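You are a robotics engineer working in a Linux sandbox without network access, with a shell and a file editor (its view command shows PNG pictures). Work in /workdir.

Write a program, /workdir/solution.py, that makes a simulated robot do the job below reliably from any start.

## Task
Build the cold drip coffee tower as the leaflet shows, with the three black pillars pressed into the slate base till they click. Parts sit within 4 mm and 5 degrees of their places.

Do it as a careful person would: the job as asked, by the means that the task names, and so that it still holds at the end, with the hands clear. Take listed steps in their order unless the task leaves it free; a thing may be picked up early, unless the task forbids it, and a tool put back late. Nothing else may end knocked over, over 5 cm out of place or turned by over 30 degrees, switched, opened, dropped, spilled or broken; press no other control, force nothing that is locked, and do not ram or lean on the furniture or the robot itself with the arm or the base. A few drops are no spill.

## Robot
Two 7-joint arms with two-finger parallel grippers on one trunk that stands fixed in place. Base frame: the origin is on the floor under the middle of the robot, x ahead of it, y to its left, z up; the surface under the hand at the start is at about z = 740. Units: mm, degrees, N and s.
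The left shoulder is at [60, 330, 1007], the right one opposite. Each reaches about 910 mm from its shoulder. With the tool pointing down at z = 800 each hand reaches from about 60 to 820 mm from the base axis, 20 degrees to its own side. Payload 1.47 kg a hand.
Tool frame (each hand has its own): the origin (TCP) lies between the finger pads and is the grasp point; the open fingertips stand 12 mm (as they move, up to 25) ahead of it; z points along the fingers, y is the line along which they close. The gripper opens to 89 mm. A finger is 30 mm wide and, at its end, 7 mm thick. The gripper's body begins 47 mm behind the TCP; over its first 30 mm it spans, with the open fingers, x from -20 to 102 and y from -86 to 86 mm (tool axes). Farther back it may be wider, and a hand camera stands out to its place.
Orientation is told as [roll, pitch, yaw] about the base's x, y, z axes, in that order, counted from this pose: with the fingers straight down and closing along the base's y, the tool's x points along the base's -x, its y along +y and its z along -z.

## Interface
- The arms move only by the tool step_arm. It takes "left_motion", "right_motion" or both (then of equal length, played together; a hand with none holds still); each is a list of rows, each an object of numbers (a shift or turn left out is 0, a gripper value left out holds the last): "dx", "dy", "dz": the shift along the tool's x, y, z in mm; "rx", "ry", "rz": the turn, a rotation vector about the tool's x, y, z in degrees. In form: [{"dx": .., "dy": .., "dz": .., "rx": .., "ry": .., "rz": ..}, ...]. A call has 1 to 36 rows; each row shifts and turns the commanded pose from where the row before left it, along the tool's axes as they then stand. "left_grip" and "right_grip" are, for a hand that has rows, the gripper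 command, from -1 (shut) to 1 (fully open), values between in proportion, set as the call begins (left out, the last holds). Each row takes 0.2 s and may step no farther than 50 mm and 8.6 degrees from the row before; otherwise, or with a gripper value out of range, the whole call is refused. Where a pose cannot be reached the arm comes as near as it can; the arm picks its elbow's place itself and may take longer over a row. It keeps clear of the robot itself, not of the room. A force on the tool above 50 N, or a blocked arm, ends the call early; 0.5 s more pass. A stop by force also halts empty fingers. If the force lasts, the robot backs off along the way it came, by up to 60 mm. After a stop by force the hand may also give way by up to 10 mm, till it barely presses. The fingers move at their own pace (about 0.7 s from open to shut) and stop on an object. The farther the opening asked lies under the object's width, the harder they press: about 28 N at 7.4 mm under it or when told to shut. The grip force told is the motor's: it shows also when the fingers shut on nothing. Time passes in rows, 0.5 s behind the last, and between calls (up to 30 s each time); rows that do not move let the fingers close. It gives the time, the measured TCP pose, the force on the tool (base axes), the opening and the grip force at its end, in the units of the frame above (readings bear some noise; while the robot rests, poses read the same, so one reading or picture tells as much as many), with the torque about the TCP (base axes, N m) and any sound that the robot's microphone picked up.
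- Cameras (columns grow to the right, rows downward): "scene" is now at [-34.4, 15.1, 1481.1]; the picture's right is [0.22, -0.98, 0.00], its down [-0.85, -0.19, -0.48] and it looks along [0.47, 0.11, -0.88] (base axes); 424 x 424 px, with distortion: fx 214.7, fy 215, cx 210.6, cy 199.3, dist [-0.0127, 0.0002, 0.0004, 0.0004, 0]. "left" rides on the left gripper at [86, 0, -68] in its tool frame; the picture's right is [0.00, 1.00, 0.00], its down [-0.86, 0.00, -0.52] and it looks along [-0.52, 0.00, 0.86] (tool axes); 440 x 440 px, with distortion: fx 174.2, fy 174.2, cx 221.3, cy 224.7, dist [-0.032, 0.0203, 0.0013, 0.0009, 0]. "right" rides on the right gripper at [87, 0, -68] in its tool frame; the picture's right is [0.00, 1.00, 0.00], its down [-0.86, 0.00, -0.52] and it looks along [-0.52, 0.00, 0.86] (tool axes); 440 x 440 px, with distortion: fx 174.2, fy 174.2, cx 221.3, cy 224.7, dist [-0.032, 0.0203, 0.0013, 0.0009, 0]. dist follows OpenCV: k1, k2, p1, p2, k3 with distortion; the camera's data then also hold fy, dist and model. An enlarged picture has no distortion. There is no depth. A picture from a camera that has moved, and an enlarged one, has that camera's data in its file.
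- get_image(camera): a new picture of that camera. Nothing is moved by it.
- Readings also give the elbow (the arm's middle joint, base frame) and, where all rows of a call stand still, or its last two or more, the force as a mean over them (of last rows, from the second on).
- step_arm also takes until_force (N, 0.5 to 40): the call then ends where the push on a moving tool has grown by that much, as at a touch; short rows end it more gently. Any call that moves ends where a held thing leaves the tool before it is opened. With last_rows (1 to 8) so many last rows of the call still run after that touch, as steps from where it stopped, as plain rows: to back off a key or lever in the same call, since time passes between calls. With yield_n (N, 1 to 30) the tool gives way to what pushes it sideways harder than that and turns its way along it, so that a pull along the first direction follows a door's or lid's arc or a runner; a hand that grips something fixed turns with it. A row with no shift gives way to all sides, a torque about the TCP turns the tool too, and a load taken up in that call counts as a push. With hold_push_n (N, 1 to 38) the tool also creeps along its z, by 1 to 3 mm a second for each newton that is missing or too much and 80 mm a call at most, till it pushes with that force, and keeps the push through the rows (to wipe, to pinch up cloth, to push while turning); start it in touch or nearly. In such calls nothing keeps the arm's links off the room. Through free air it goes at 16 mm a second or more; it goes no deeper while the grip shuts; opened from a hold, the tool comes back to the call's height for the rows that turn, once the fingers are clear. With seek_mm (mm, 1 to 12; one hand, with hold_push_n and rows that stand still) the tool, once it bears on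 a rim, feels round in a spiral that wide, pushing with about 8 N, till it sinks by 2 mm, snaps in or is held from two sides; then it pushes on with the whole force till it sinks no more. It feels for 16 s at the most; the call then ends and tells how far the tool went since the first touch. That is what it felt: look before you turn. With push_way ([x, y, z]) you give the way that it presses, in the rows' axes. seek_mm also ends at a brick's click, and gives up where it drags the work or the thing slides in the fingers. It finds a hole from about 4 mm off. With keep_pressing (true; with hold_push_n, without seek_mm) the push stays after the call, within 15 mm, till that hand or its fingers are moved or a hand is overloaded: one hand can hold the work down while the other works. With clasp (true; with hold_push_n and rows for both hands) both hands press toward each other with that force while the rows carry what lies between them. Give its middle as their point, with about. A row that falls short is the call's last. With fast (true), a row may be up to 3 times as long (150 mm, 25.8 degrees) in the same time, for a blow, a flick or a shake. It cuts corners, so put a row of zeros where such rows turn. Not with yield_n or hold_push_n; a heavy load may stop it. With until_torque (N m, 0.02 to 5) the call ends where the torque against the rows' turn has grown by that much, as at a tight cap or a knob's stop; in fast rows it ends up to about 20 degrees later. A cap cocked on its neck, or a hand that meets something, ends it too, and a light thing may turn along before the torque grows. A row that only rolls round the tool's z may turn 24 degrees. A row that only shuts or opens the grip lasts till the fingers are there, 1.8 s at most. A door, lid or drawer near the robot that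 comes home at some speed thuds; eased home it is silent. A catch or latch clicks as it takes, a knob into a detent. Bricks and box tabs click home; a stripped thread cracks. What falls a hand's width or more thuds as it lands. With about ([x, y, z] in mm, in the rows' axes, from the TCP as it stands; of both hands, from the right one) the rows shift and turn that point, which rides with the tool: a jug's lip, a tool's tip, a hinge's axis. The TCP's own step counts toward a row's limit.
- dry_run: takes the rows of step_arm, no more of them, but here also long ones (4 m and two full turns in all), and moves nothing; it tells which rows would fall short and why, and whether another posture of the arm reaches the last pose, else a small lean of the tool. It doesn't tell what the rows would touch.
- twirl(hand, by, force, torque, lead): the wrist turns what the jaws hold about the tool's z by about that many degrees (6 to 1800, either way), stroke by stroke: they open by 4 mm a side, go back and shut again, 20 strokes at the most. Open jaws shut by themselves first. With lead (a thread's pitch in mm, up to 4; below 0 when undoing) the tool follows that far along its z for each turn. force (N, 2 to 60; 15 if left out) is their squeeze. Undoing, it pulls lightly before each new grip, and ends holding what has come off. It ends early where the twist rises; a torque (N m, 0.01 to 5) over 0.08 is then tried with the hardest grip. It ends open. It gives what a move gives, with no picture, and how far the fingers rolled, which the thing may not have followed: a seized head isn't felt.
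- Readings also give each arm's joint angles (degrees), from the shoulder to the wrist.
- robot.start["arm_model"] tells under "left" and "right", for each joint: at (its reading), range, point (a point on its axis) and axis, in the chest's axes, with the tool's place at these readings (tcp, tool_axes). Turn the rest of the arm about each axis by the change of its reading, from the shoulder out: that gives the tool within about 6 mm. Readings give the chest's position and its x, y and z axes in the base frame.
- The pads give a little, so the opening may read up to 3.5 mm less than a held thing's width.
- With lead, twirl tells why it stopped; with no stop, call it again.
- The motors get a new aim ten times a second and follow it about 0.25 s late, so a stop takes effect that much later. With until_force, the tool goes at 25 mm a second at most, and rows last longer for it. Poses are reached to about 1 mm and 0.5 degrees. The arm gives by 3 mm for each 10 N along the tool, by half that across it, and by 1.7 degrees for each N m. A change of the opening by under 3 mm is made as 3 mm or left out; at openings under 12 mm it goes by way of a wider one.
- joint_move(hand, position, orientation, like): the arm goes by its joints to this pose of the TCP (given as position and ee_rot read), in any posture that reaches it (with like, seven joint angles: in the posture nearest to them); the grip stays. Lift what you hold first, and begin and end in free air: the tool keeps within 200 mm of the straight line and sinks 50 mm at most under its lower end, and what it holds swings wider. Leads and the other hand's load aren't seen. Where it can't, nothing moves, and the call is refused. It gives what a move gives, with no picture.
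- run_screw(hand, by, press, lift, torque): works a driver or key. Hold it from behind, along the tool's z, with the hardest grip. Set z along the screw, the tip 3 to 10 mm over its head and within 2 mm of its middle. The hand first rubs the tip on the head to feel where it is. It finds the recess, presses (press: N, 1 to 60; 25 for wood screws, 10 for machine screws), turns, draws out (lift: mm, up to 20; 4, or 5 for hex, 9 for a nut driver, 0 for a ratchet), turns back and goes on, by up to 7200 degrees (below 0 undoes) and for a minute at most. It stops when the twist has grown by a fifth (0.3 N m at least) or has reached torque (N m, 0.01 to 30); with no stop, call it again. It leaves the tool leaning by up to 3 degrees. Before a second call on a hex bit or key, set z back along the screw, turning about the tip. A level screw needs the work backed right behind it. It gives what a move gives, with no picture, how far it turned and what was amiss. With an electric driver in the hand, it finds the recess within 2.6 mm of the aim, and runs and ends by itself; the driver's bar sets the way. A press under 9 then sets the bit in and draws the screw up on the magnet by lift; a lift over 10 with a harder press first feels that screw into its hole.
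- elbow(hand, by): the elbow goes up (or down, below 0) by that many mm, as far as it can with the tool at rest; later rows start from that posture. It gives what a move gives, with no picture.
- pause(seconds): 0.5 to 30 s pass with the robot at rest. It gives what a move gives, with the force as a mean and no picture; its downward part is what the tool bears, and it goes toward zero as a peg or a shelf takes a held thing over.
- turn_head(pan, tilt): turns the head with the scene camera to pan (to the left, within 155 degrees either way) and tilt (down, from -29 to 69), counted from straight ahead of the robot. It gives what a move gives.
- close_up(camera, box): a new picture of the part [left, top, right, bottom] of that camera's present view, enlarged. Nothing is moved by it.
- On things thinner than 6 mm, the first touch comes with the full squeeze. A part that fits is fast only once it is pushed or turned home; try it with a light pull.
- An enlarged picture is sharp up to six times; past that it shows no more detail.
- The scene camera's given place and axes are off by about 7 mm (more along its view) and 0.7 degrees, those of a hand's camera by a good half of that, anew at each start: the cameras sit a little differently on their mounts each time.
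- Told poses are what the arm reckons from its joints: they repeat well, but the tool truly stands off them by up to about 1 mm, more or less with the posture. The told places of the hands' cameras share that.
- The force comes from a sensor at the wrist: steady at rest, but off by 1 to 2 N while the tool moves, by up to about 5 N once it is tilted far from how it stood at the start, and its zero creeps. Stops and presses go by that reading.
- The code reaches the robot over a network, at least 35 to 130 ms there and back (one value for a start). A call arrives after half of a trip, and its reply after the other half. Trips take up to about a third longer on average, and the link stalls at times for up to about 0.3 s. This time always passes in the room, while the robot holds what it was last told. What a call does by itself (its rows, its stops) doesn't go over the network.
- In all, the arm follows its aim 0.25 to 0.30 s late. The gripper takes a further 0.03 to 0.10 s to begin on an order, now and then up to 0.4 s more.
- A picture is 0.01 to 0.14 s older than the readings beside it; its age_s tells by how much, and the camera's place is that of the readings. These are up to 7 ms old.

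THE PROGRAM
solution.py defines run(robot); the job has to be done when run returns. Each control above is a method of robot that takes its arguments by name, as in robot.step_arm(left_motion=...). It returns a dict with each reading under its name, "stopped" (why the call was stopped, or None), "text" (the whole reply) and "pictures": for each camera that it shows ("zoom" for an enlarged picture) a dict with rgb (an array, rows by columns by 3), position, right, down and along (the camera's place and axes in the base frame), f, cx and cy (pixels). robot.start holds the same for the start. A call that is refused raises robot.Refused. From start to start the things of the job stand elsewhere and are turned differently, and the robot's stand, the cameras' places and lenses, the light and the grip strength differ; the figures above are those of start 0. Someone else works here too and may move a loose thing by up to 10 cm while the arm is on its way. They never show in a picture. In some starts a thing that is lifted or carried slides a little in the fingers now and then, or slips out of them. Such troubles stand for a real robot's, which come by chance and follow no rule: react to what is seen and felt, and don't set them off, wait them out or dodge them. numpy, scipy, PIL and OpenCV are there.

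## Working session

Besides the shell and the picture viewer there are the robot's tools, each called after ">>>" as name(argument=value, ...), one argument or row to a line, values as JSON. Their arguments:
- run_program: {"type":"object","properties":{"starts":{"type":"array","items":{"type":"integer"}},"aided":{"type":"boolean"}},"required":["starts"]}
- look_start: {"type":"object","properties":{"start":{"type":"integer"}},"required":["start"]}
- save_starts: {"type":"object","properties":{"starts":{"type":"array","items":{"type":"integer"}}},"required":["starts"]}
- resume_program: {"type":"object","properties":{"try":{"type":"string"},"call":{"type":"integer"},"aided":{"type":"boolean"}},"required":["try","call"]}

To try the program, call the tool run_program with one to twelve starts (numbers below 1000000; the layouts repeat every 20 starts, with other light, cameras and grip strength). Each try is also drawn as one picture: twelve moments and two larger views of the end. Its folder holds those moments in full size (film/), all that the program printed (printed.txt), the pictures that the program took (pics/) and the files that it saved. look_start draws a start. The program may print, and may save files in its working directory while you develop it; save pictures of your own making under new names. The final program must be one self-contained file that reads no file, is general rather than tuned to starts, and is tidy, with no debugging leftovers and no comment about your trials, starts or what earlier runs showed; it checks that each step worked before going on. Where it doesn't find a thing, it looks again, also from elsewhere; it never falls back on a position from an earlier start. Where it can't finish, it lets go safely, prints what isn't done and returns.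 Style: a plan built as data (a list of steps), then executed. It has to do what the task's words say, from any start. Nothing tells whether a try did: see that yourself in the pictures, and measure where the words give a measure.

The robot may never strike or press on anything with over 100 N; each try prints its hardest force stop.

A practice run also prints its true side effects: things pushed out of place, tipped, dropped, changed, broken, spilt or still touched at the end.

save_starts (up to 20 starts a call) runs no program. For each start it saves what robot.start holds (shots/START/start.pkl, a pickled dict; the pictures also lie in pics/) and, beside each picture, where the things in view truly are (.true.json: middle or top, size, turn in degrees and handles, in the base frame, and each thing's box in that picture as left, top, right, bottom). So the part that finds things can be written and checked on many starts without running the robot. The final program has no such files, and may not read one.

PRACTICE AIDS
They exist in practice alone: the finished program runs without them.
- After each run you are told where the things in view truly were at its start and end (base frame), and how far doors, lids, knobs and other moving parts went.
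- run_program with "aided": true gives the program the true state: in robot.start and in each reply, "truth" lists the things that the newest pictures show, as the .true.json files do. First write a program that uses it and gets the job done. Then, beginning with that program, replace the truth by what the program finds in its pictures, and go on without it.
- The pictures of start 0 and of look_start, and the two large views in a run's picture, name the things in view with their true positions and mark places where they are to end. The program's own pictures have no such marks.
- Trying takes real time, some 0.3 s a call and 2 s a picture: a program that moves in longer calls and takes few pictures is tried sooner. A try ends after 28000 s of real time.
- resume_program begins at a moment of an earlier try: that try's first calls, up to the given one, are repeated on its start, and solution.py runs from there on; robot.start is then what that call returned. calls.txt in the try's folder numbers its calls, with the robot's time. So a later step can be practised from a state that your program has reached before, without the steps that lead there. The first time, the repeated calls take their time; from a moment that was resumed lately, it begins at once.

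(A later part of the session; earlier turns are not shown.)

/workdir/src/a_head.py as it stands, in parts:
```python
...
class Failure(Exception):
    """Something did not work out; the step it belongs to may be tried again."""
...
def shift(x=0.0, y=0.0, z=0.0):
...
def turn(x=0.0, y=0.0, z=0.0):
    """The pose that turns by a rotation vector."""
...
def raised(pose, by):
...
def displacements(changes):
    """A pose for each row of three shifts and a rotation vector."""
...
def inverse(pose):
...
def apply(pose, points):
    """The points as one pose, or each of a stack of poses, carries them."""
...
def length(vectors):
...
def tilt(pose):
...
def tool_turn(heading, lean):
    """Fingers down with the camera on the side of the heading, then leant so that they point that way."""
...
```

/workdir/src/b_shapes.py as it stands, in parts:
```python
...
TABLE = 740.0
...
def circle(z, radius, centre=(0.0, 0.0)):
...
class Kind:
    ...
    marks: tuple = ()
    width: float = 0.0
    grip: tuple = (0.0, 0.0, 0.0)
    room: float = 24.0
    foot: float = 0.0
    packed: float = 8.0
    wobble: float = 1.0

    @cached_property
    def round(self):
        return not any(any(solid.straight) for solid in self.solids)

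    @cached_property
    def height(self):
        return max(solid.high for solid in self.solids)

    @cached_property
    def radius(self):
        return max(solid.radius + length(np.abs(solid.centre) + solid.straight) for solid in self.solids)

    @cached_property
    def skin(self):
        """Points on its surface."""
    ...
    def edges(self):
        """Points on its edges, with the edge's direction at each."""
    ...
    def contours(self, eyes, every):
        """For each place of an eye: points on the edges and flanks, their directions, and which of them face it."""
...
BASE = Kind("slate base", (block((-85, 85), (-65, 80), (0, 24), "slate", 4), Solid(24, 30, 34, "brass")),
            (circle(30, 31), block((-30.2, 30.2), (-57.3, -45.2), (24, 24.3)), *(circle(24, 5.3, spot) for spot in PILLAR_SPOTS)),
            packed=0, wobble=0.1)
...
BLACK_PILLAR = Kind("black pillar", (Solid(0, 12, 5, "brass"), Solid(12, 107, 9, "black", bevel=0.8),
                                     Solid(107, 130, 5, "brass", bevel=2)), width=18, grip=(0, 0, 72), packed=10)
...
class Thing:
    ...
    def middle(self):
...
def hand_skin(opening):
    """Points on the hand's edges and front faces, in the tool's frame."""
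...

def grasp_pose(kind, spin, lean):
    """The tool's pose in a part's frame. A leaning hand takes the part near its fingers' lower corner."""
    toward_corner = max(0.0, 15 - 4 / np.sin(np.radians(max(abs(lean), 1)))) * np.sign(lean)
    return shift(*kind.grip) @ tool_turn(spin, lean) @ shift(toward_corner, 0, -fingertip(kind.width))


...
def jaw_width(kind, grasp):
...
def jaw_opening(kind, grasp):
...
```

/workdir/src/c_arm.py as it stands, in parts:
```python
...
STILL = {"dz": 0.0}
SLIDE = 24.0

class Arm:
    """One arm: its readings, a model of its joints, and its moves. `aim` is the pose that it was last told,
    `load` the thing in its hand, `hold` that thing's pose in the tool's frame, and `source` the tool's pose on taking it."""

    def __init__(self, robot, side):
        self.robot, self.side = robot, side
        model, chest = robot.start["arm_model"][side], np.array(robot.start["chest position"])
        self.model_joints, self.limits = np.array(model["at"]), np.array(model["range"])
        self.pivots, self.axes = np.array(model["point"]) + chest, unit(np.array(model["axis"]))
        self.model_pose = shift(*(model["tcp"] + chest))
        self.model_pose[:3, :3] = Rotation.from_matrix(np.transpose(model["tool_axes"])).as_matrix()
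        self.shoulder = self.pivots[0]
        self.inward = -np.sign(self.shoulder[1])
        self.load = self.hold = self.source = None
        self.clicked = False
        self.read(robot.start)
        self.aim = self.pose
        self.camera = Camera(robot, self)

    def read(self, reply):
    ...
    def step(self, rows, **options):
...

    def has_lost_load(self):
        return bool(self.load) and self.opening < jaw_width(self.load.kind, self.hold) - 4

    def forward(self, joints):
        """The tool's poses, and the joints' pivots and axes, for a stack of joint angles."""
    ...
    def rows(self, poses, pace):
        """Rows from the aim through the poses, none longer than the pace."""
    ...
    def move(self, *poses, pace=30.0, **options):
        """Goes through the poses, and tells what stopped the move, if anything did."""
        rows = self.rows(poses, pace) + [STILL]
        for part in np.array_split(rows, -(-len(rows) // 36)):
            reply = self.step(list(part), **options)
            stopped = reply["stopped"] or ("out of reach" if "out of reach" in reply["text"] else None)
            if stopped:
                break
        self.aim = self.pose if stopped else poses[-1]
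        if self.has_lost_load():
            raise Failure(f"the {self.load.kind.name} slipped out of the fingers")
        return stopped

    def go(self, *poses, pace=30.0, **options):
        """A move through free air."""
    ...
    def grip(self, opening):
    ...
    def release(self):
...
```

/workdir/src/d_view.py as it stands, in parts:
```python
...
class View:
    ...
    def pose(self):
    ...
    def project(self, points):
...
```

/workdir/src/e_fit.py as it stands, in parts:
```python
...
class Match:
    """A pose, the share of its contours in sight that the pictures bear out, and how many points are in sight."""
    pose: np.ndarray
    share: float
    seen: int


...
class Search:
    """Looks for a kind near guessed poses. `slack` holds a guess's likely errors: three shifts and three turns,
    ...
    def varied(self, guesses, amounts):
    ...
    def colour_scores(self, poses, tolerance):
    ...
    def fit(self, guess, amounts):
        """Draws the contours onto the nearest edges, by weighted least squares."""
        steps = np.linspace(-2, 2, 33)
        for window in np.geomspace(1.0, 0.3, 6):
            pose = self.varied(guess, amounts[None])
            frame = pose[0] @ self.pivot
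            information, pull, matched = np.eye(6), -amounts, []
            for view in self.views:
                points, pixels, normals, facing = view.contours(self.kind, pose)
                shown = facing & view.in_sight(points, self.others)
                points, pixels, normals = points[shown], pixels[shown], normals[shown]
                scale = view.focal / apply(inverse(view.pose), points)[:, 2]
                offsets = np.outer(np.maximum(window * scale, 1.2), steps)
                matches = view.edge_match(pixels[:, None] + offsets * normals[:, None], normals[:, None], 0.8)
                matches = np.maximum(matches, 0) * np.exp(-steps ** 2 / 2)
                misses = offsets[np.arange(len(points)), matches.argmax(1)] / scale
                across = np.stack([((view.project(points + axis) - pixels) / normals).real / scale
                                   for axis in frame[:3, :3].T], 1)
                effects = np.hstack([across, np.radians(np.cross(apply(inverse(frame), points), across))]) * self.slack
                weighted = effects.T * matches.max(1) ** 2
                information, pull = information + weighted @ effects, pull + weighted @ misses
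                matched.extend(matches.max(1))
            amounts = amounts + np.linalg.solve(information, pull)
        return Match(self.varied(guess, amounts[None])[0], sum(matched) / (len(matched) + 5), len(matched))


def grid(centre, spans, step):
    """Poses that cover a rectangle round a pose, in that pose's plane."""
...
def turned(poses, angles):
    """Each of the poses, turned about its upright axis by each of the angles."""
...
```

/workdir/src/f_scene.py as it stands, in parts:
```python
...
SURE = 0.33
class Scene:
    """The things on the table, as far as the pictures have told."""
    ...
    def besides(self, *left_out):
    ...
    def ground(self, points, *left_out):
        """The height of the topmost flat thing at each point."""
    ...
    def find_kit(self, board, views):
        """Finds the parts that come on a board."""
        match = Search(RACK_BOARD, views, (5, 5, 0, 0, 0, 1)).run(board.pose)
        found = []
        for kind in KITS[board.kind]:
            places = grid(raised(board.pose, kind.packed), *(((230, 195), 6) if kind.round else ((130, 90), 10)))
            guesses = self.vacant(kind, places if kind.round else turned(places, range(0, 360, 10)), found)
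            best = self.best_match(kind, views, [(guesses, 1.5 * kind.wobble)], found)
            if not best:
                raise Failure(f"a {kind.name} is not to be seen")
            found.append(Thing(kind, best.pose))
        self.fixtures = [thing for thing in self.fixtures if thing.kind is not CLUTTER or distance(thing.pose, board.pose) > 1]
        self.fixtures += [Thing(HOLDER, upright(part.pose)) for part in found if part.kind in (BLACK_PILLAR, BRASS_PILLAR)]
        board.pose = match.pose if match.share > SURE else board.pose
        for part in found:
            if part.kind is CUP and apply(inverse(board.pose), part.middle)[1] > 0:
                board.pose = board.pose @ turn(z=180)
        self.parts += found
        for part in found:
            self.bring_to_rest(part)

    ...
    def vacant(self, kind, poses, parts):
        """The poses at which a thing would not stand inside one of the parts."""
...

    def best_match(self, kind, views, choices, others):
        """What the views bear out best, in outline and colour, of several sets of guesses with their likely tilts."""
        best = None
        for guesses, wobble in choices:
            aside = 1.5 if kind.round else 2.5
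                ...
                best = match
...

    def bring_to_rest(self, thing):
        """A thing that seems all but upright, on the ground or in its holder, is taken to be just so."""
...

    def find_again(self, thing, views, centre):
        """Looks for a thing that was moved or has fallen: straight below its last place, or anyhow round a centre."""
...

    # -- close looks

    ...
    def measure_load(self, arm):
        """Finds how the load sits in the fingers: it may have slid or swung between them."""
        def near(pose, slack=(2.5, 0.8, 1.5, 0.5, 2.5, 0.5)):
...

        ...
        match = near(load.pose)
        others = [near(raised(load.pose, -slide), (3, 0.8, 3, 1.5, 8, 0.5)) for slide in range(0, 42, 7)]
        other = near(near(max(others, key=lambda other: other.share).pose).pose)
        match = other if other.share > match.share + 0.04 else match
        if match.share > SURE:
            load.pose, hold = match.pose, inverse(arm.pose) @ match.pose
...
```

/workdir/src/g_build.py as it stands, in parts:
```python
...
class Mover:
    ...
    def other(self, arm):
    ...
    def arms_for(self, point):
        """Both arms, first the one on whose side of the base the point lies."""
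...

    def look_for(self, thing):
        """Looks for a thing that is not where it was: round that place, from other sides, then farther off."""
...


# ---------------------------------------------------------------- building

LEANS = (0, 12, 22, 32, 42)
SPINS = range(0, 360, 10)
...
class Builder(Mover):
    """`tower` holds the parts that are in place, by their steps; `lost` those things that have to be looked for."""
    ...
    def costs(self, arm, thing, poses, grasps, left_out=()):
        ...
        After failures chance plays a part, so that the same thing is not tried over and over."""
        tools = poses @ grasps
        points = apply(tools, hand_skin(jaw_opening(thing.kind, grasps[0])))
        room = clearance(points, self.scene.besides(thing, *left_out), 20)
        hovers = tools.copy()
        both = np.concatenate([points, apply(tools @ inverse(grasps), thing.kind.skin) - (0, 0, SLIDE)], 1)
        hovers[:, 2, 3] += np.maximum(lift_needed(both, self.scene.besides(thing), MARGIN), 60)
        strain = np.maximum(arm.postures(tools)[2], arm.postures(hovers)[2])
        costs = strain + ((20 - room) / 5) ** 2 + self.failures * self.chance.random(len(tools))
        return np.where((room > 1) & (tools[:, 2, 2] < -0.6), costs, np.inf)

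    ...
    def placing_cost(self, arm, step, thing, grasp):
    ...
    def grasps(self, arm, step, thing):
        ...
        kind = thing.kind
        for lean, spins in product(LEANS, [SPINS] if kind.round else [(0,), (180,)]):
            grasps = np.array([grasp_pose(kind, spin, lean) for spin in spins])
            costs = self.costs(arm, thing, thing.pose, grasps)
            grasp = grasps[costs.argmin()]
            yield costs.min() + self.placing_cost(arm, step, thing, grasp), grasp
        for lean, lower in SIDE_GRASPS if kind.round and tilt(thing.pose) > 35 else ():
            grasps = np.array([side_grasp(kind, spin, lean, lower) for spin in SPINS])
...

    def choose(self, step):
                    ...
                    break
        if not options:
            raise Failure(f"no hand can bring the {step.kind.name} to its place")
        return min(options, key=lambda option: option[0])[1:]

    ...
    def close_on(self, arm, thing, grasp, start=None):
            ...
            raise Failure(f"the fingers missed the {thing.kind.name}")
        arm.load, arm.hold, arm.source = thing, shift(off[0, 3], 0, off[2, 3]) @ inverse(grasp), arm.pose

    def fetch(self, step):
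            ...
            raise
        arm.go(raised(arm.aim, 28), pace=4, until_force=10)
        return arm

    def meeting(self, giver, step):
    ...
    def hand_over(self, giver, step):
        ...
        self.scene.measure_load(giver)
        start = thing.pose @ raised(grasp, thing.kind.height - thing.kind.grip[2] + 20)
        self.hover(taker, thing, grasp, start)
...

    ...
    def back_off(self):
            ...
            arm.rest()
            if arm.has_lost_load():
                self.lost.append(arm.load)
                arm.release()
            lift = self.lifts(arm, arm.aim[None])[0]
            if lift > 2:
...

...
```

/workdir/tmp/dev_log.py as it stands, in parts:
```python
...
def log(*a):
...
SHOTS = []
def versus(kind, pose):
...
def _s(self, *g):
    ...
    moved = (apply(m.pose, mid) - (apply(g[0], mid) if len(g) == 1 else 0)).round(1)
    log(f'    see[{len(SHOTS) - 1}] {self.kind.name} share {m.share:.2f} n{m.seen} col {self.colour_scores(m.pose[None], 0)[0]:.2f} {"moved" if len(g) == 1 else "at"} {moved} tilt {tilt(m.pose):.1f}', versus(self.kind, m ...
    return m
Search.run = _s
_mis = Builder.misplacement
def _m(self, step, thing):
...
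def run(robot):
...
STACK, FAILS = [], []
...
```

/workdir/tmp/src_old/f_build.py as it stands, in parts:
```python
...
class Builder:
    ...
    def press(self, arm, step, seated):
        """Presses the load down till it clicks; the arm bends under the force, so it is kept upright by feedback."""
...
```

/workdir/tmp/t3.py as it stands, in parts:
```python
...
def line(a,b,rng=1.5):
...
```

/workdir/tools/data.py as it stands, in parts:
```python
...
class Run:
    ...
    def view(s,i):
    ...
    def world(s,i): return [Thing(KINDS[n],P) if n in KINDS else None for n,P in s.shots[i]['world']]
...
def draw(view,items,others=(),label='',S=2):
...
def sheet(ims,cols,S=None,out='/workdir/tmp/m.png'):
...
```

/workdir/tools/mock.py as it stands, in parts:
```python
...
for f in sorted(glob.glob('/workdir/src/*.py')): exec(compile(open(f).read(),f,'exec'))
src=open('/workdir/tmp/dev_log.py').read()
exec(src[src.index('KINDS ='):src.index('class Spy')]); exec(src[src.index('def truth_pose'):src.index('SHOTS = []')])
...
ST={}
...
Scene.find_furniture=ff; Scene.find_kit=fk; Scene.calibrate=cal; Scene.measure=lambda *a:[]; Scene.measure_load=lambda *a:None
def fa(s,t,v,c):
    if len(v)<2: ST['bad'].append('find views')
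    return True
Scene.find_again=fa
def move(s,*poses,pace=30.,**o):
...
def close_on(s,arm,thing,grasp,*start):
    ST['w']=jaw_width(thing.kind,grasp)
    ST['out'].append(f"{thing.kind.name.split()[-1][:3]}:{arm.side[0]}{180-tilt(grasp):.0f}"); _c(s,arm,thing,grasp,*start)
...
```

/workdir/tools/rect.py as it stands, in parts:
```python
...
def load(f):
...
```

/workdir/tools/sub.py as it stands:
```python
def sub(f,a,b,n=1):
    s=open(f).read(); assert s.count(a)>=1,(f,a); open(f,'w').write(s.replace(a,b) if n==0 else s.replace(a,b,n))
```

```bash
cd /workdir && cat > tmp/u5.py <<'E'
exec(open('/workdir/tools/data.py').read())
R=Run('015_start12'); ims=[]
t=[t for t in R.shots[33]['truth'] if t['name']=='black pillar' and t['tilt']>45][0]; print(t)
V=[R.view(32),R.view(33)]
for yaw in range(0,360,15):
    P=shift(*t['centre'])@turn(z=yaw)@turn(y=90)@shift(z=-65)
    m=Search(BLACK_PILLAR,V,(1.5,1.5,1,2,2,4)).run(P)
    if m.share>.2:
        print(yaw,m.share,m.seen,apply(m.pose,(0,0,65)),tilt(m.pose))
        for v in V:
            c=v.project(np.array(t['centre'],float)); im=draw(v,[(BLACK_PILLAR,m.pose)],S=4); x,y=int(c.real*4),int(c.imag*4); ims.append(im[y-300:y+300,x-300:x+300])
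sheet(ims[:4],4,400)
E
python3 tmp/u5.py
```

```text
{'name': 'black pillar', 'centre': [525.0, 238.0, 749.0], 'size': [18.0, 18.0, 130.0], 'yaw': -103.0, 'tilt': 90, 'foot_top_z': [737.0, 761.0]}
165 0.2862215898470451 344 [526.15 238.31 749.55] 89.11326568891776
180 0.2497882839457633 346 [526.35 239.54 750.01] 90.82529101450254
345 0.2094698910423354 389 [525.96 238.25 749.35] 90.50346837382067
```

View /workdir/tmp/m.png

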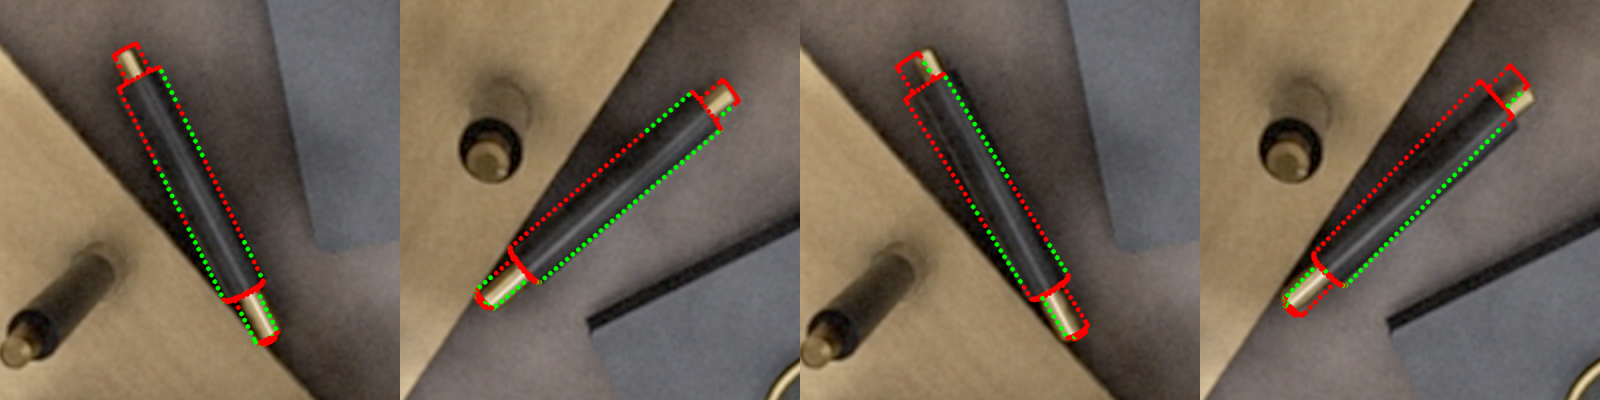

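```bash
cd /workdir
cat > tmp/u6.py <<'E'
exec(open('/workdir/tools/data.py').read())
def erase(v,things,round_only=False):
    keep=np.ones(v.edges.shape,np.uint8)
    for t in things:
        pt,px,nm,sh=(e[0] for e in v.contours(t.kind,t.pose[None]))
        if t.kind.round:
            p=v.project(apply(t.pose,t.kind.skin)); cv2.fillConvexPoly(keep,cv2.convexHull(np.stack([p.real,p.imag],1).astype(np.int32)),0)
        if t.kind.round or not round_only:
            for p,n in zip(px[sh],nm[sh]):
                a,b=p+4j*n,p-4j*n; cv2.line(keep,(round(a.real),round(a.imag)),(round(b.real),round(b.imag)),0,4)
    v.edges=v.edges*keep; v.maps={}
cases=[('015_start12',32),('015_start12',34),('015_start12',36),('015_start11',19)]
for name,i in cases[int(sys.argv[1])::2]:
    R=Run(name); kind=BLACK_PILLAR
    t=[t for t in R.shots[i+1]['truth'] if t['name']=='black pillar' and t['tilt']>20][0]
    for mode in (0,1):
        V=[R.view(i),R.view(i+1)]; W=R.world(i); S=Scene(); S.base,S.boards,S.parts=W[0],W[1:3],W[3:]
        thing=max((p for p in S.parts if p.kind is kind),key=lambda p:tilt(p.pose)+abs(p.pose[2,3]-750))
        if mode:
            for v in V: erase(v,[w for w in W if w is not thing])
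        centre=np.array([t['centre'][0]+21,t['centre'][1]-33,770.])
        places=grid(shift(*centre),(150,150),6); places[:,2,3]=S.ground(places[:,:3,3],thing); out=[]
        for lean in (0,30,60,90,130):
            lying=turn(y=lean)@shift(z=-kind.height/2); lying=raised(lying,-apply(lying,kind.skin)[:,2].min())
            g=S.vacant(kind,turned(places,range(0,360,12) if lean else (0,))@lying,[p for p in S.parts if p is not thing])
            se=Search(kind,V,(1.5,1.5,3,6,6,3),S.besides(thing)); m=se.run(*g)
            out.append(f"{lean}: {m.share:.2f} c{se.colour_scores(m.pose[None],0)[0]:.2f} n{m.seen} e{length(apply(m.pose,(0,0,65))-t['centre']):.0f}")
        print(name,i,mode,' | '.join(out),flush=True)
E
python3 tmp/u6.py 0 > tmp/f0.txt 2>&1 & python3 tmp/u6.py 1 > tmp/f1.txt 2>&1; wait; cat tmp/f0.txt tmp/f1.txt
```

```text
015_start12 32 0 0: 0.25 c0.26 n351 e117 | 30: 0.21 c0.35 n362 e43 | 60: 0.23 c0.45 n369 e33 | 90: 0.28 c0.58 n345 e2 | 130: 0.25 c0.40 n285 e42
015_start12 32 1 0: 0.18 c0.17 n351 e118 | 30: 0.16 c0.36 n371 e51 | 60: 0.19 c0.45 n387 e23 | 90: 0.25 c0.58 n344 e2 | 130: 0.19 c0.38 n336 e39
015_start12 36 0 0: 0.34 c0.34 n251 e88 | 30: 0.38 c0.49 n209 e62 | 60: 0.38 c0.10 n299 e145 | 90: 0.27 c0.27 n169 e47 | 130: 0.28 c0.38 n223 e51
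015_start12 36 1 0: 0.44 c0.12 n356 e141 | 30: 0.38 c0.49 n209 e62 | 60: 0.22 c0.47 n341 e29 | 90: 0.28 c0.16 n347 e75 | 130: 0.27 c0.41 n237 e41
015_start12 34 0 0: 0.34 c0.54 n77 e144 | 30: 0.23 c0.43 n365 e50 | 60: 0.27 c0.52 n379 e26 | 90: 0.23 c0.53 n364 e6 | 130: 0.28 c0.44 n309 e38
015_start12 34 1 0: 0.17 c0.41 n350 e57 | 30: 0.14 c0.44 n371 e59 | 60: 0.16 c0.45 n362 e30 | 90: 0.20 c0.56 n359 e5 | 130: 0.18 c0.49 n300 e36
015_start11 19 0 0: 0.28 c0.48 n356 e27 | 30: 0.36 c0.62 n352 e6 | 60: 0.27 c0.31 n238 e218 | 90: 0.26 c0.34 n399 e50 | 130: 0.24 c0.24 n229 e216
015_start11 19 1 0: 0.22 c0.47 n363 e25 | 30: 0.20 c0.65 n350 e8 | 60: 0.17 c0.11 n399 e163 | 90: 0.14 c0.34 n391 e50 | 130: 0.21 c0.12 n250 e205
```

```bash
cd /workdir && python3 - <<'E'
exec(open('tools/sub.py').read())
# ---- matches carry their colour
sub('src/e_fit.py','''    """A pose, the share of its contours in sight that the pictures bear out, and how many points are in sight."""
    pose: np.ndarray
    share: float
    seen: int
''','''    """A pose, the share of its contours in sight that the pictures bear out, how many points are in sight,
    and how well the colours agree."""
    pose: np.ndarray
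    share: float
    seen: int
    colour: float
''')
sub('src/e_fit.py','''        return Match(self.varied(guess, amounts[None])[0], sum(matched) / (len(matched) + 5), len(matched))''',
'''        pose = self.varied(guess, amounts[None])
        return Match(pose[0], sum(matched) / (len(matched) + 5), len(matched), self.colour_scores(pose, 0)[0])''')
s=open('src/f_scene.py').read()
a=s.index('    def best_match'); b=s.index('    def bring_to_rest')
s=s[:a]+'''    def best_of(self, kind, views, guesses, wobble, others):
        """What the views bear out best near a grid of guesses."""
        aside = 1.5 if kind.round else 2.5
        return Search(kind, views, (aside, aside, 1.5 + wobble / 4, wobble, wobble, 3), others).run(*guesses)

'''+s[b:]
a=s.index('    def find_again'); b=s.index('    # -- close looks')
s=s[:a]+'''    def sightings(self, thing, views, centre, span):
        """Where a thing that was moved or has fallen may be, the likeliest first: below its last place, or round a centre."""
        kind, parts = thing.kind, [part for part in self.parts if part is not thing]
        places = grid(shift(*centre), (span, span), 6 if kind.round else 10)
        places[:, 2, 3] = self.ground(places[:, :3, 3], thing)
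        choices = [np.vstack([grid(shift(z=-fall), (12, 12), 6) for fall in range(0, 160, 8)]) @ thing.pose]
        for lean in (0, 30, 60, 90, 130) if kind.round else (0,):
            lying = turn(y=lean) @ shift(z=-kind.height / 2)
            lying = raised(lying, -apply(lying, kind.skin)[:, 2].min())
            choices.append(self.vacant(kind, turned(places, range(0, 360, 12) if lean or not kind.round else (0,)) @ lying, parts))
        matches = [self.best_of(kind, views, guesses, 0.1 if kind is BASE else 7, self.besides(thing))
                   for guesses in choices if len(guesses)]
        return sorted(matches, key=lambda match: -match.share * min(match.seen / 200, 1) - match.colour / 2)

'''+s[b:]
s=s.replace('''            best = self.best_match(kind, views, [(guesses, 1.5 * kind.wobble)], found)
            if not best:
''','''            best = self.best_of(kind, views, guesses, 1.5 * kind.wobble, found)
            if best.share < SURE or best.colour < 0.12:
''')
s=s.replace('''        others = [near(raised(load.pose, -slide), (3, 0.8, 3, 1.5, 8, 0.5)) for slide in range(0, 42, 7)]
''','''        others = [near(raised(load.pose, -slide), (3, 0.8, 3, 1.5, 8, 0.5)) for slide in np.arange(0, load.kind.overlap, 7)]
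''')
s=s.replace('''        match = other if other.share > match.share + 0.04 else match
''','''        match, arm.gripped = other if other.share > match.share + 0.04 else match, arm.opening
''')
open('src/f_scene.py','w').write(s)

sub('src/b_shapes.py','''    @cached_property
    def radius(self):''','''    @cached_property
    def overlap(self):
        """How much of its height lies between the fingers."""
        return self.height - self.grip[2]

    @cached_property
    def radius(self):''')
sub('src/b_shapes.py','''def grasp_pose(kind, spin, lean):''','''def grasp_pose(kind, spin, lean, higher=0.0):''')
sub('src/b_shapes.py','''    return shift(*kind.grip) @ tool_turn(spin, lean) @ shift(toward_corner''','''    return raised(shift(*kind.grip), higher) @ tool_turn(spin, lean) @ shift(toward_corner''')

sub('src/c_arm.py','SLIDE = 24.0','SLIDE = 14.0')
sub('src/c_arm.py','''    def has_lost_load(self):
        return bool(self.load) and self.opening < jaw_width(self.load.kind, self.hold) - 4

''','')
sub('src/c_arm.py','''        if self.has_lost_load():
            raise Failure(f"the {self.load.kind.name} slipped out of the fingers")''','''        if self.load and self.opening < self.gripped - 4:
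            raise Failure(f"the {self.load.kind.name} has slipped")''')
sub('src/c_arm.py','''self.load = self.hold = self.source = None''','''self.load = self.hold = self.gripped = self.source = None''')
sub('src/c_arm.py','''    `load` the thing in its hand, `hold` that thing's pose in the tool's frame, and `source` the tool's pose on taking it."""''',
'''    `load` the thing in its hand, `hold` that thing's pose in the tool's frame, `gripped` the opening that goes with it,
    and `source` the tool's pose for putting it back."""''')

s=open('src/g_build.py').read()
a=s.index('    def look_for'); b=s.index('# ---------------------------------------------------------------- building')
s=s[:a]+'''    def scan(self, thing, centre, span, away, twist):
        """Looks round a point from two sides for where a thing may be."""
        outline = centre + circle(0, span + max(thing.kind.radius, thing.kind.height / 2)).outline(0, 1)[0]
        views = self.views(self.arms_for(centre)[0], centre, outline, ((away, twist), (away - 30, twist + 80)))
        return self.scene.sightings(thing, views, centre, span) if views else []

    def look_for(self, thing):
        """Looks for a thing that is not where it was: round that place, then farther off, and closely where it seems to be."""
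        last = np.array([*thing.middle[:2], TABLE + 30])
        for x, y, twist in ((0, 0, -30), (0, 0, -80), (0, 220, -30), (0, -220, -30), (180, 0, -30), (-180, 0, -30)):
            places = [Thing(thing.kind, match.pose).middle for match in self.scan(thing, last + (x, y, 0), 130, 380, twist)]
            for place in places[:1] + [place for place in places[1:3] if length(place - places[0]) > 40][:1]:
                for match in self.scan(thing, place, 36, 240, twist)[:1]:
                    if match.share > SURE and match.share + match.colour / 2 > 0.55:
                        thing.pose = match.pose
                        return self.scene.bring_to_rest(thing)
        raise Failure(f"the {thing.kind.name} is nowhere to be seen")


'''+s[b:]
open('src/g_build.py','w').write(s)
f='src/g_build.py'
sub(f,'''        tools = poses @ grasps
        points = apply(tools, hand_skin(jaw_opening(thing.kind, grasps[0])))
''','''        tools, opening = poses @ grasps, jaw_opening(thing.kind, grasps[0])
        points, body = apply(tools, hand_skin(opening)), apply(tools @ inverse(grasps), thing.kind.skin)
''')
sub(f,'''        both = np.concatenate([points, apply(tools @ inverse(grasps), thing.kind.skin) - (0, 0, SLIDE)], 1)
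''','''        both = np.concatenate([points, body - (0, 0, SLIDE)], 1)
''')
sub(f,'''        return np.where((room > 1) & (tools[:, 2, 2] < -0.6), costs, np.inf)''',
'''        drift = np.abs(tools[:, 2, 1]) * (body[..., 2].max(1) - points[..., 2].min(1))
        between_fingers = drift < (opening - jaw_width(thing.kind, grasps[0])) / 2 - 3
        return np.where((room > 1) & between_fingers & (tools[:, 2, 2] < -0.6), costs, np.inf)''')
sub(f,'''        for lean, spins in product(LEANS, [SPINS] if kind.round else [(0,), (180,)]):
            grasps = np.array([grasp_pose(kind, spin, lean) for spin in spins])
            costs = self.costs(arm, thing, thing.pose, grasps)
            grasp = grasps[costs.argmin()]
            yield costs.min() + self.placing_cost(arm, step, thing, grasp), grasp
''','''        for lean, spins, higher in product(LEANS, [SPINS] if kind.round else [(0,), (180,)], (0, 0.28)):
            grasps = np.array([grasp_pose(kind, spin, lean, higher * kind.overlap) for spin in spins])
            costs = self.costs(arm, thing, thing.pose, grasps) + 100 * higher
            if np.isfinite(costs.min()):
                yield costs.min() + self.placing_cost(arm, step, thing, grasps[costs.argmin()]), grasps[costs.argmin()]
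''')
sub(f,'''        if not options:
            raise''','''        if not options:
            self.lost += loose[:1]
            raise''')
sub(f,'''        arm.load, arm.hold, arm.source = thing, shift(off[0, 3], 0, off[2, 3]) @ inverse(grasp), arm.pose''',
'''        arm.load, arm.hold = thing, shift(off[0, 3], 0, off[2, 3]) @ inverse(grasp)
        arm.gripped, arm.source = arm.opening, arm.pose''')
sub(f,'''        arm.go(raised(arm.aim, 28), pace=4, until_force=10)
''','''        arm.go(raised(arm.aim, 28), pace=4, until_force=10)
        self.scene.measure_load(arm)
''')
sub(f,'''            if arm.has_lost_load():
                self.lost.append(arm.load)
                arm.release()
''','''            if arm.load and arm.opening < 5:
                self.lost.append(arm.load)
                arm.release()
            elif arm.load:
                self.scene.measure_load(arm)
''')
sub(f,'thing.kind.height - thing.kind.grip[2] + 20','thing.kind.overlap + 20')
E
cat > tmp/dev_drop.py <<'E'
# ---- dev: lets the load fall now and then
DROP = dict(rng=None, armed=False, done=set(), p=0.6)
_co = Builder.carry_out
def _co2(self, step):
    if DROP['rng'] is None: DROP['rng'] = np.random.default_rng(int(abs(SPY.start['pictures']['left']['rgb'].astype(int).sum())))
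    if step.name not in DROP['done']:
        DROP['done'].add(step.name); DROP['armed'] = DROP['rng'].random() < DROP['p']
    return _co(self, step)
Builder.carry_out = _co2
_st = Arm.step
def _st2(self, rows, **o):
    if DROP['armed'] and self.load and 'put' in STACK and len(rows) > 6 and not o:
        P, low = self.aim, []
        for k, r in enumerate(rows):
            P = P @ displacements(np.array([[r.get(n, 0) for n in ('dx', 'dy', 'dz', 'rx', 'ry', 'rz')]]))[0]
            foot = apply(P @ self.hold, (0, 0, 0)); fall = foot[2] - BUILDER.scene.ground(foot[None], self.load)[0]
            if fall < 75 and k > 0: low.append((k + 1, round(fall)))
        if low:
            DROP['armed'] = False; k, fall = low[DROP['rng'].integers(len(low))]; g = f'{self.side}_grip'
            log('INJECT DROP', self.load.kind.name, k, len(rows), 'fall', fall); FAILS.append('DROP ' + self.load.kind.name[:9])
            _st(self, rows[:k], **{}); _st(self, [STILL], **{g: float(min(1, (self.opening + 8) / 44.5 - 1))}); r = _st(self, [STILL], **{g: -1.0})
            r['stopped'] = 'injected'; return r
    return _st(self, rows, **o)
Arm.step = _st2
E
python3 - <<'E'
exec(open('tools/sub.py').read())
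sub('tmp/dev_log.py','''    log(f'    see[''','''    if 'measure_load' in STACK: return m
    log(f'    see[''')
sub('tmp/dev_log.py','col {self.colour_scores(m.pose[None], 0)[0]:.2f}','col {m.colour:.2f}')
sub('tmp/dev_log.py','''_mis = Builder''','''_ml = Scene.measure_load
def _ml2(self, arm):
    before = arm.load.middle; _ml(self, arm)
    log(f'    load[{len(SHOTS) - 1}] {arm.load.kind.name} moved {(arm.load.middle - before).round(1)} tilt {tilt(arm.load.pose):.1f}', versus(arm.load.kind, arm.load.pose))
Scene.measure_load = _ml2
_ch = Builder.choose
def _ch2(self, step):
    thing, arm, grasp = r = _ch(self, step); log(f'    chose {arm.side} lean {180 - tilt(grasp):.0f} at {thing.middle.round()} tilt {tilt(thing.pose):.0f}'); return r
Builder.choose = _ch2
_mis = Builder''')
sub('tools/mock.py','''def fa(s,t,v,c):
    if len(v)<2: ST['bad'].append('find views')
    return True
Scene.find_again=fa''','''def fa(s,t,v,c,span):
    if len(v)<2: ST['bad'].append('find views')
    return [Match(t.pose,1,200,1)]
Scene.sightings=fa''')
sub('tools/mock.py','''    ST['w']=jaw_width''','''    ST['w']=jaw_width''')
E
(timeout 560 python3 tools/mock.py 0 2 4 6 8 10 12 14 16 18 > tmp/f0.txt 2>&1 & timeout 560 python3 tools/mock.py 1 3 5 7 9 11 13 15 17 19 > tmp/f1.txt 2>&1; wait; cat tmp/f0.txt tmp/f1.txt | cut -c1-250)
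```

```text
0 bea:r12 pil:l0 pil:l0 pil:l0 dec:l0 cup:r12 scr:r12 pil:r22 pil:r12 pil:r12 dec:l0 tan:r22 lid:r22 t=447 stretch=610 j5=27 j6=31 j7=165 cpu61 []
2 bea:r22 pil:l0 pil:l0 pil:l12 dec:l0 cup:r22 scr:r22 pil:r12 pil:r32 pil:r22 dec:l12 tan:r32 lid:r32 t=440 stretch=619 j5=40 j6=32 j7=161 cpu56 []
4 bea:r0 pil:l0 pil:l0 pil:l0 dec:l0 cup:r0 scr:r0 pil:r0 pil:r0 pil:r0 dec:l0 tan:r0 lid:r12 t=445 stretch=575 j5=14 j6=30 j7=158 cpu59 []
6 bea:r12 pil:l0 pil:l0 pil:l12 dec:l0 cup:r12 scr:r12 pil:r32 pil:r12 pil:r12 dec:l0 tan:r22 lid:r32 t=440 stretch=618 j5=38 j6=33 j7=164 cpu58 []
8 bea:r0 pil:l0 pil:l0 pil:l0 dec:l0 cup:r0 scr:r0 pil:r0 pil:r0 pil:r12 dec:l0 tan:r12 lid:r12 t=450 stretch=593 j5=16 j6=30 j7=159 cpu58 []
10 bea:r12 pil:l0 pil:l0 pil:l12 dec:l0 cup:r12 scr:r12 pil:r0 pil:r22 pil:r22 dec:l0 tan:r22 lid:r22 t=443 stretch=612 j5=27 j6=36 j7=166 cpu57 []
12 bea:r0 pil:l0 pil:l0 pil:l0 dec:l0 cup:r0 scr:r0 pil:r0 pil:r12 pil:r0 dec:l0 tan:r12 lid:r12 t=466 stretch=619 j5=16 j6=31 j7=162 cpu61 []
14 bea:r0 pil:l0 pil:l0 pil:l0 dec:l0 cup:r0 scr:r0 pil:r0 pil:r0 pil:r0 dec:l0 tan:r0 lid:r12 t=449 stretch=599 j5=14 j6=30 j7=160 cpu58 []
16 bea:r0 pil:l0 pil:l0 pil:l0 dec:l0 cup:r12 scr:r12 pil:r12 pil:r22 pil:r0 dec:l0 tan:r22 lid:r22 t=447 stretch=607 j5=27 j6=33 j7=165 cpu64 []
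1 bea:r12 pil:l0 pil:l0 pil:l0 dec:l0 cup:r22 scr:r22 pil:r22 pil:r32 pil:r12 dec:l0 tan:r32 lid:r32 t=445 stretch=615 j5=41 j6=31 j7=159 cpu64 []
3 bea:r12 pil:l0 pil:l0 pil:l0 dec:l0 cup:r12 scr:r12 pil:r0 pil:r22 pil:r12 dec:l0 tan:r22 lid:r22 t=446 stretch=617 j5=28 j6=34 j7=168 cpu64 []
5 bea:r12 pil:l0 pil:l0 pil:l0 dec:l0 cup:r12 scr:r12 pil:r0 pil:r22 pil:r22 dec:l0 tan:r22 lid:r22 t=463 stretch=612 j5=26 j6=31 j7=165 cpu62 []
7 bea:r12 pil:l0 pil:l0 pil:l0 dec:l0 cup:r12 scr:r22 pil:r22 pil:r22 pil:r12 dec:l0 tan:r22 lid:r22 t=458 stretch=619 j5=28 j6=32 j7=170 cpu64 []
9 bea:r0 pil:l0 pil:l0 pil:l0 dec:l0 cup:r0 scr:r0 pil:r0 pil:r0 pil:r0 dec:l0 tan:r0 lid:r0 t=456 stretch=602 j5=8 j6=30 j7=161 cpu58 []
11 bea:r0 pil:l0 pil:l0 pil:l0 dec:l0 cup:r0 scr:r0 pil:r0 pil:r12 pil:r12 dec:l0 tan:r12 lid:r12 t=452 stretch=606 j5=15 j6=30 j7=159 cpu60 []
13 bea:r12 pil:l0 pil:l0 pil:l0 dec:l0 cup:r12 scr:r12 pil:r22 pil:r12 pil:r22 dec:l0 tan:r22 lid:r32 t=442 stretch=625 j5=38 j6=34 j7=167 cpu58 []
15 bea:r12 pil:l0 pil:l0 pil:l0 dec:l0 cup:r22 scr:r22 pil:r32 pil:r22 pil:r12 dec:l0 tan:r32 lid:r32 t=441 stretch=614 j5=40 j6=34 j7=158 cpu65 []
17 bea:r12 pil:l0 pil:l0 pil:l0 dec:l0 cup:r0 scr:r0 pil:r0 pil:r0 pil:r0 dec:l0 tan:r0 lid:r0 t=465 stretch=600 j5=16 j6=28 j7=164 cpu62 []
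```

```bash
cd /workdir && ls && wc -l src/*.py
```

```text
pics
runs
shots
solution.py
src
start0
tmp
tools
   99 src/a_head.py
  295 src/b_shapes.py
  186 src/c_arm.py
  101 src/d_view.py
  103 src/e_fit.py
  152 src/f_scene.py
  443 src/g_build.py
   41 src/h_plan.py
 1420 total
```

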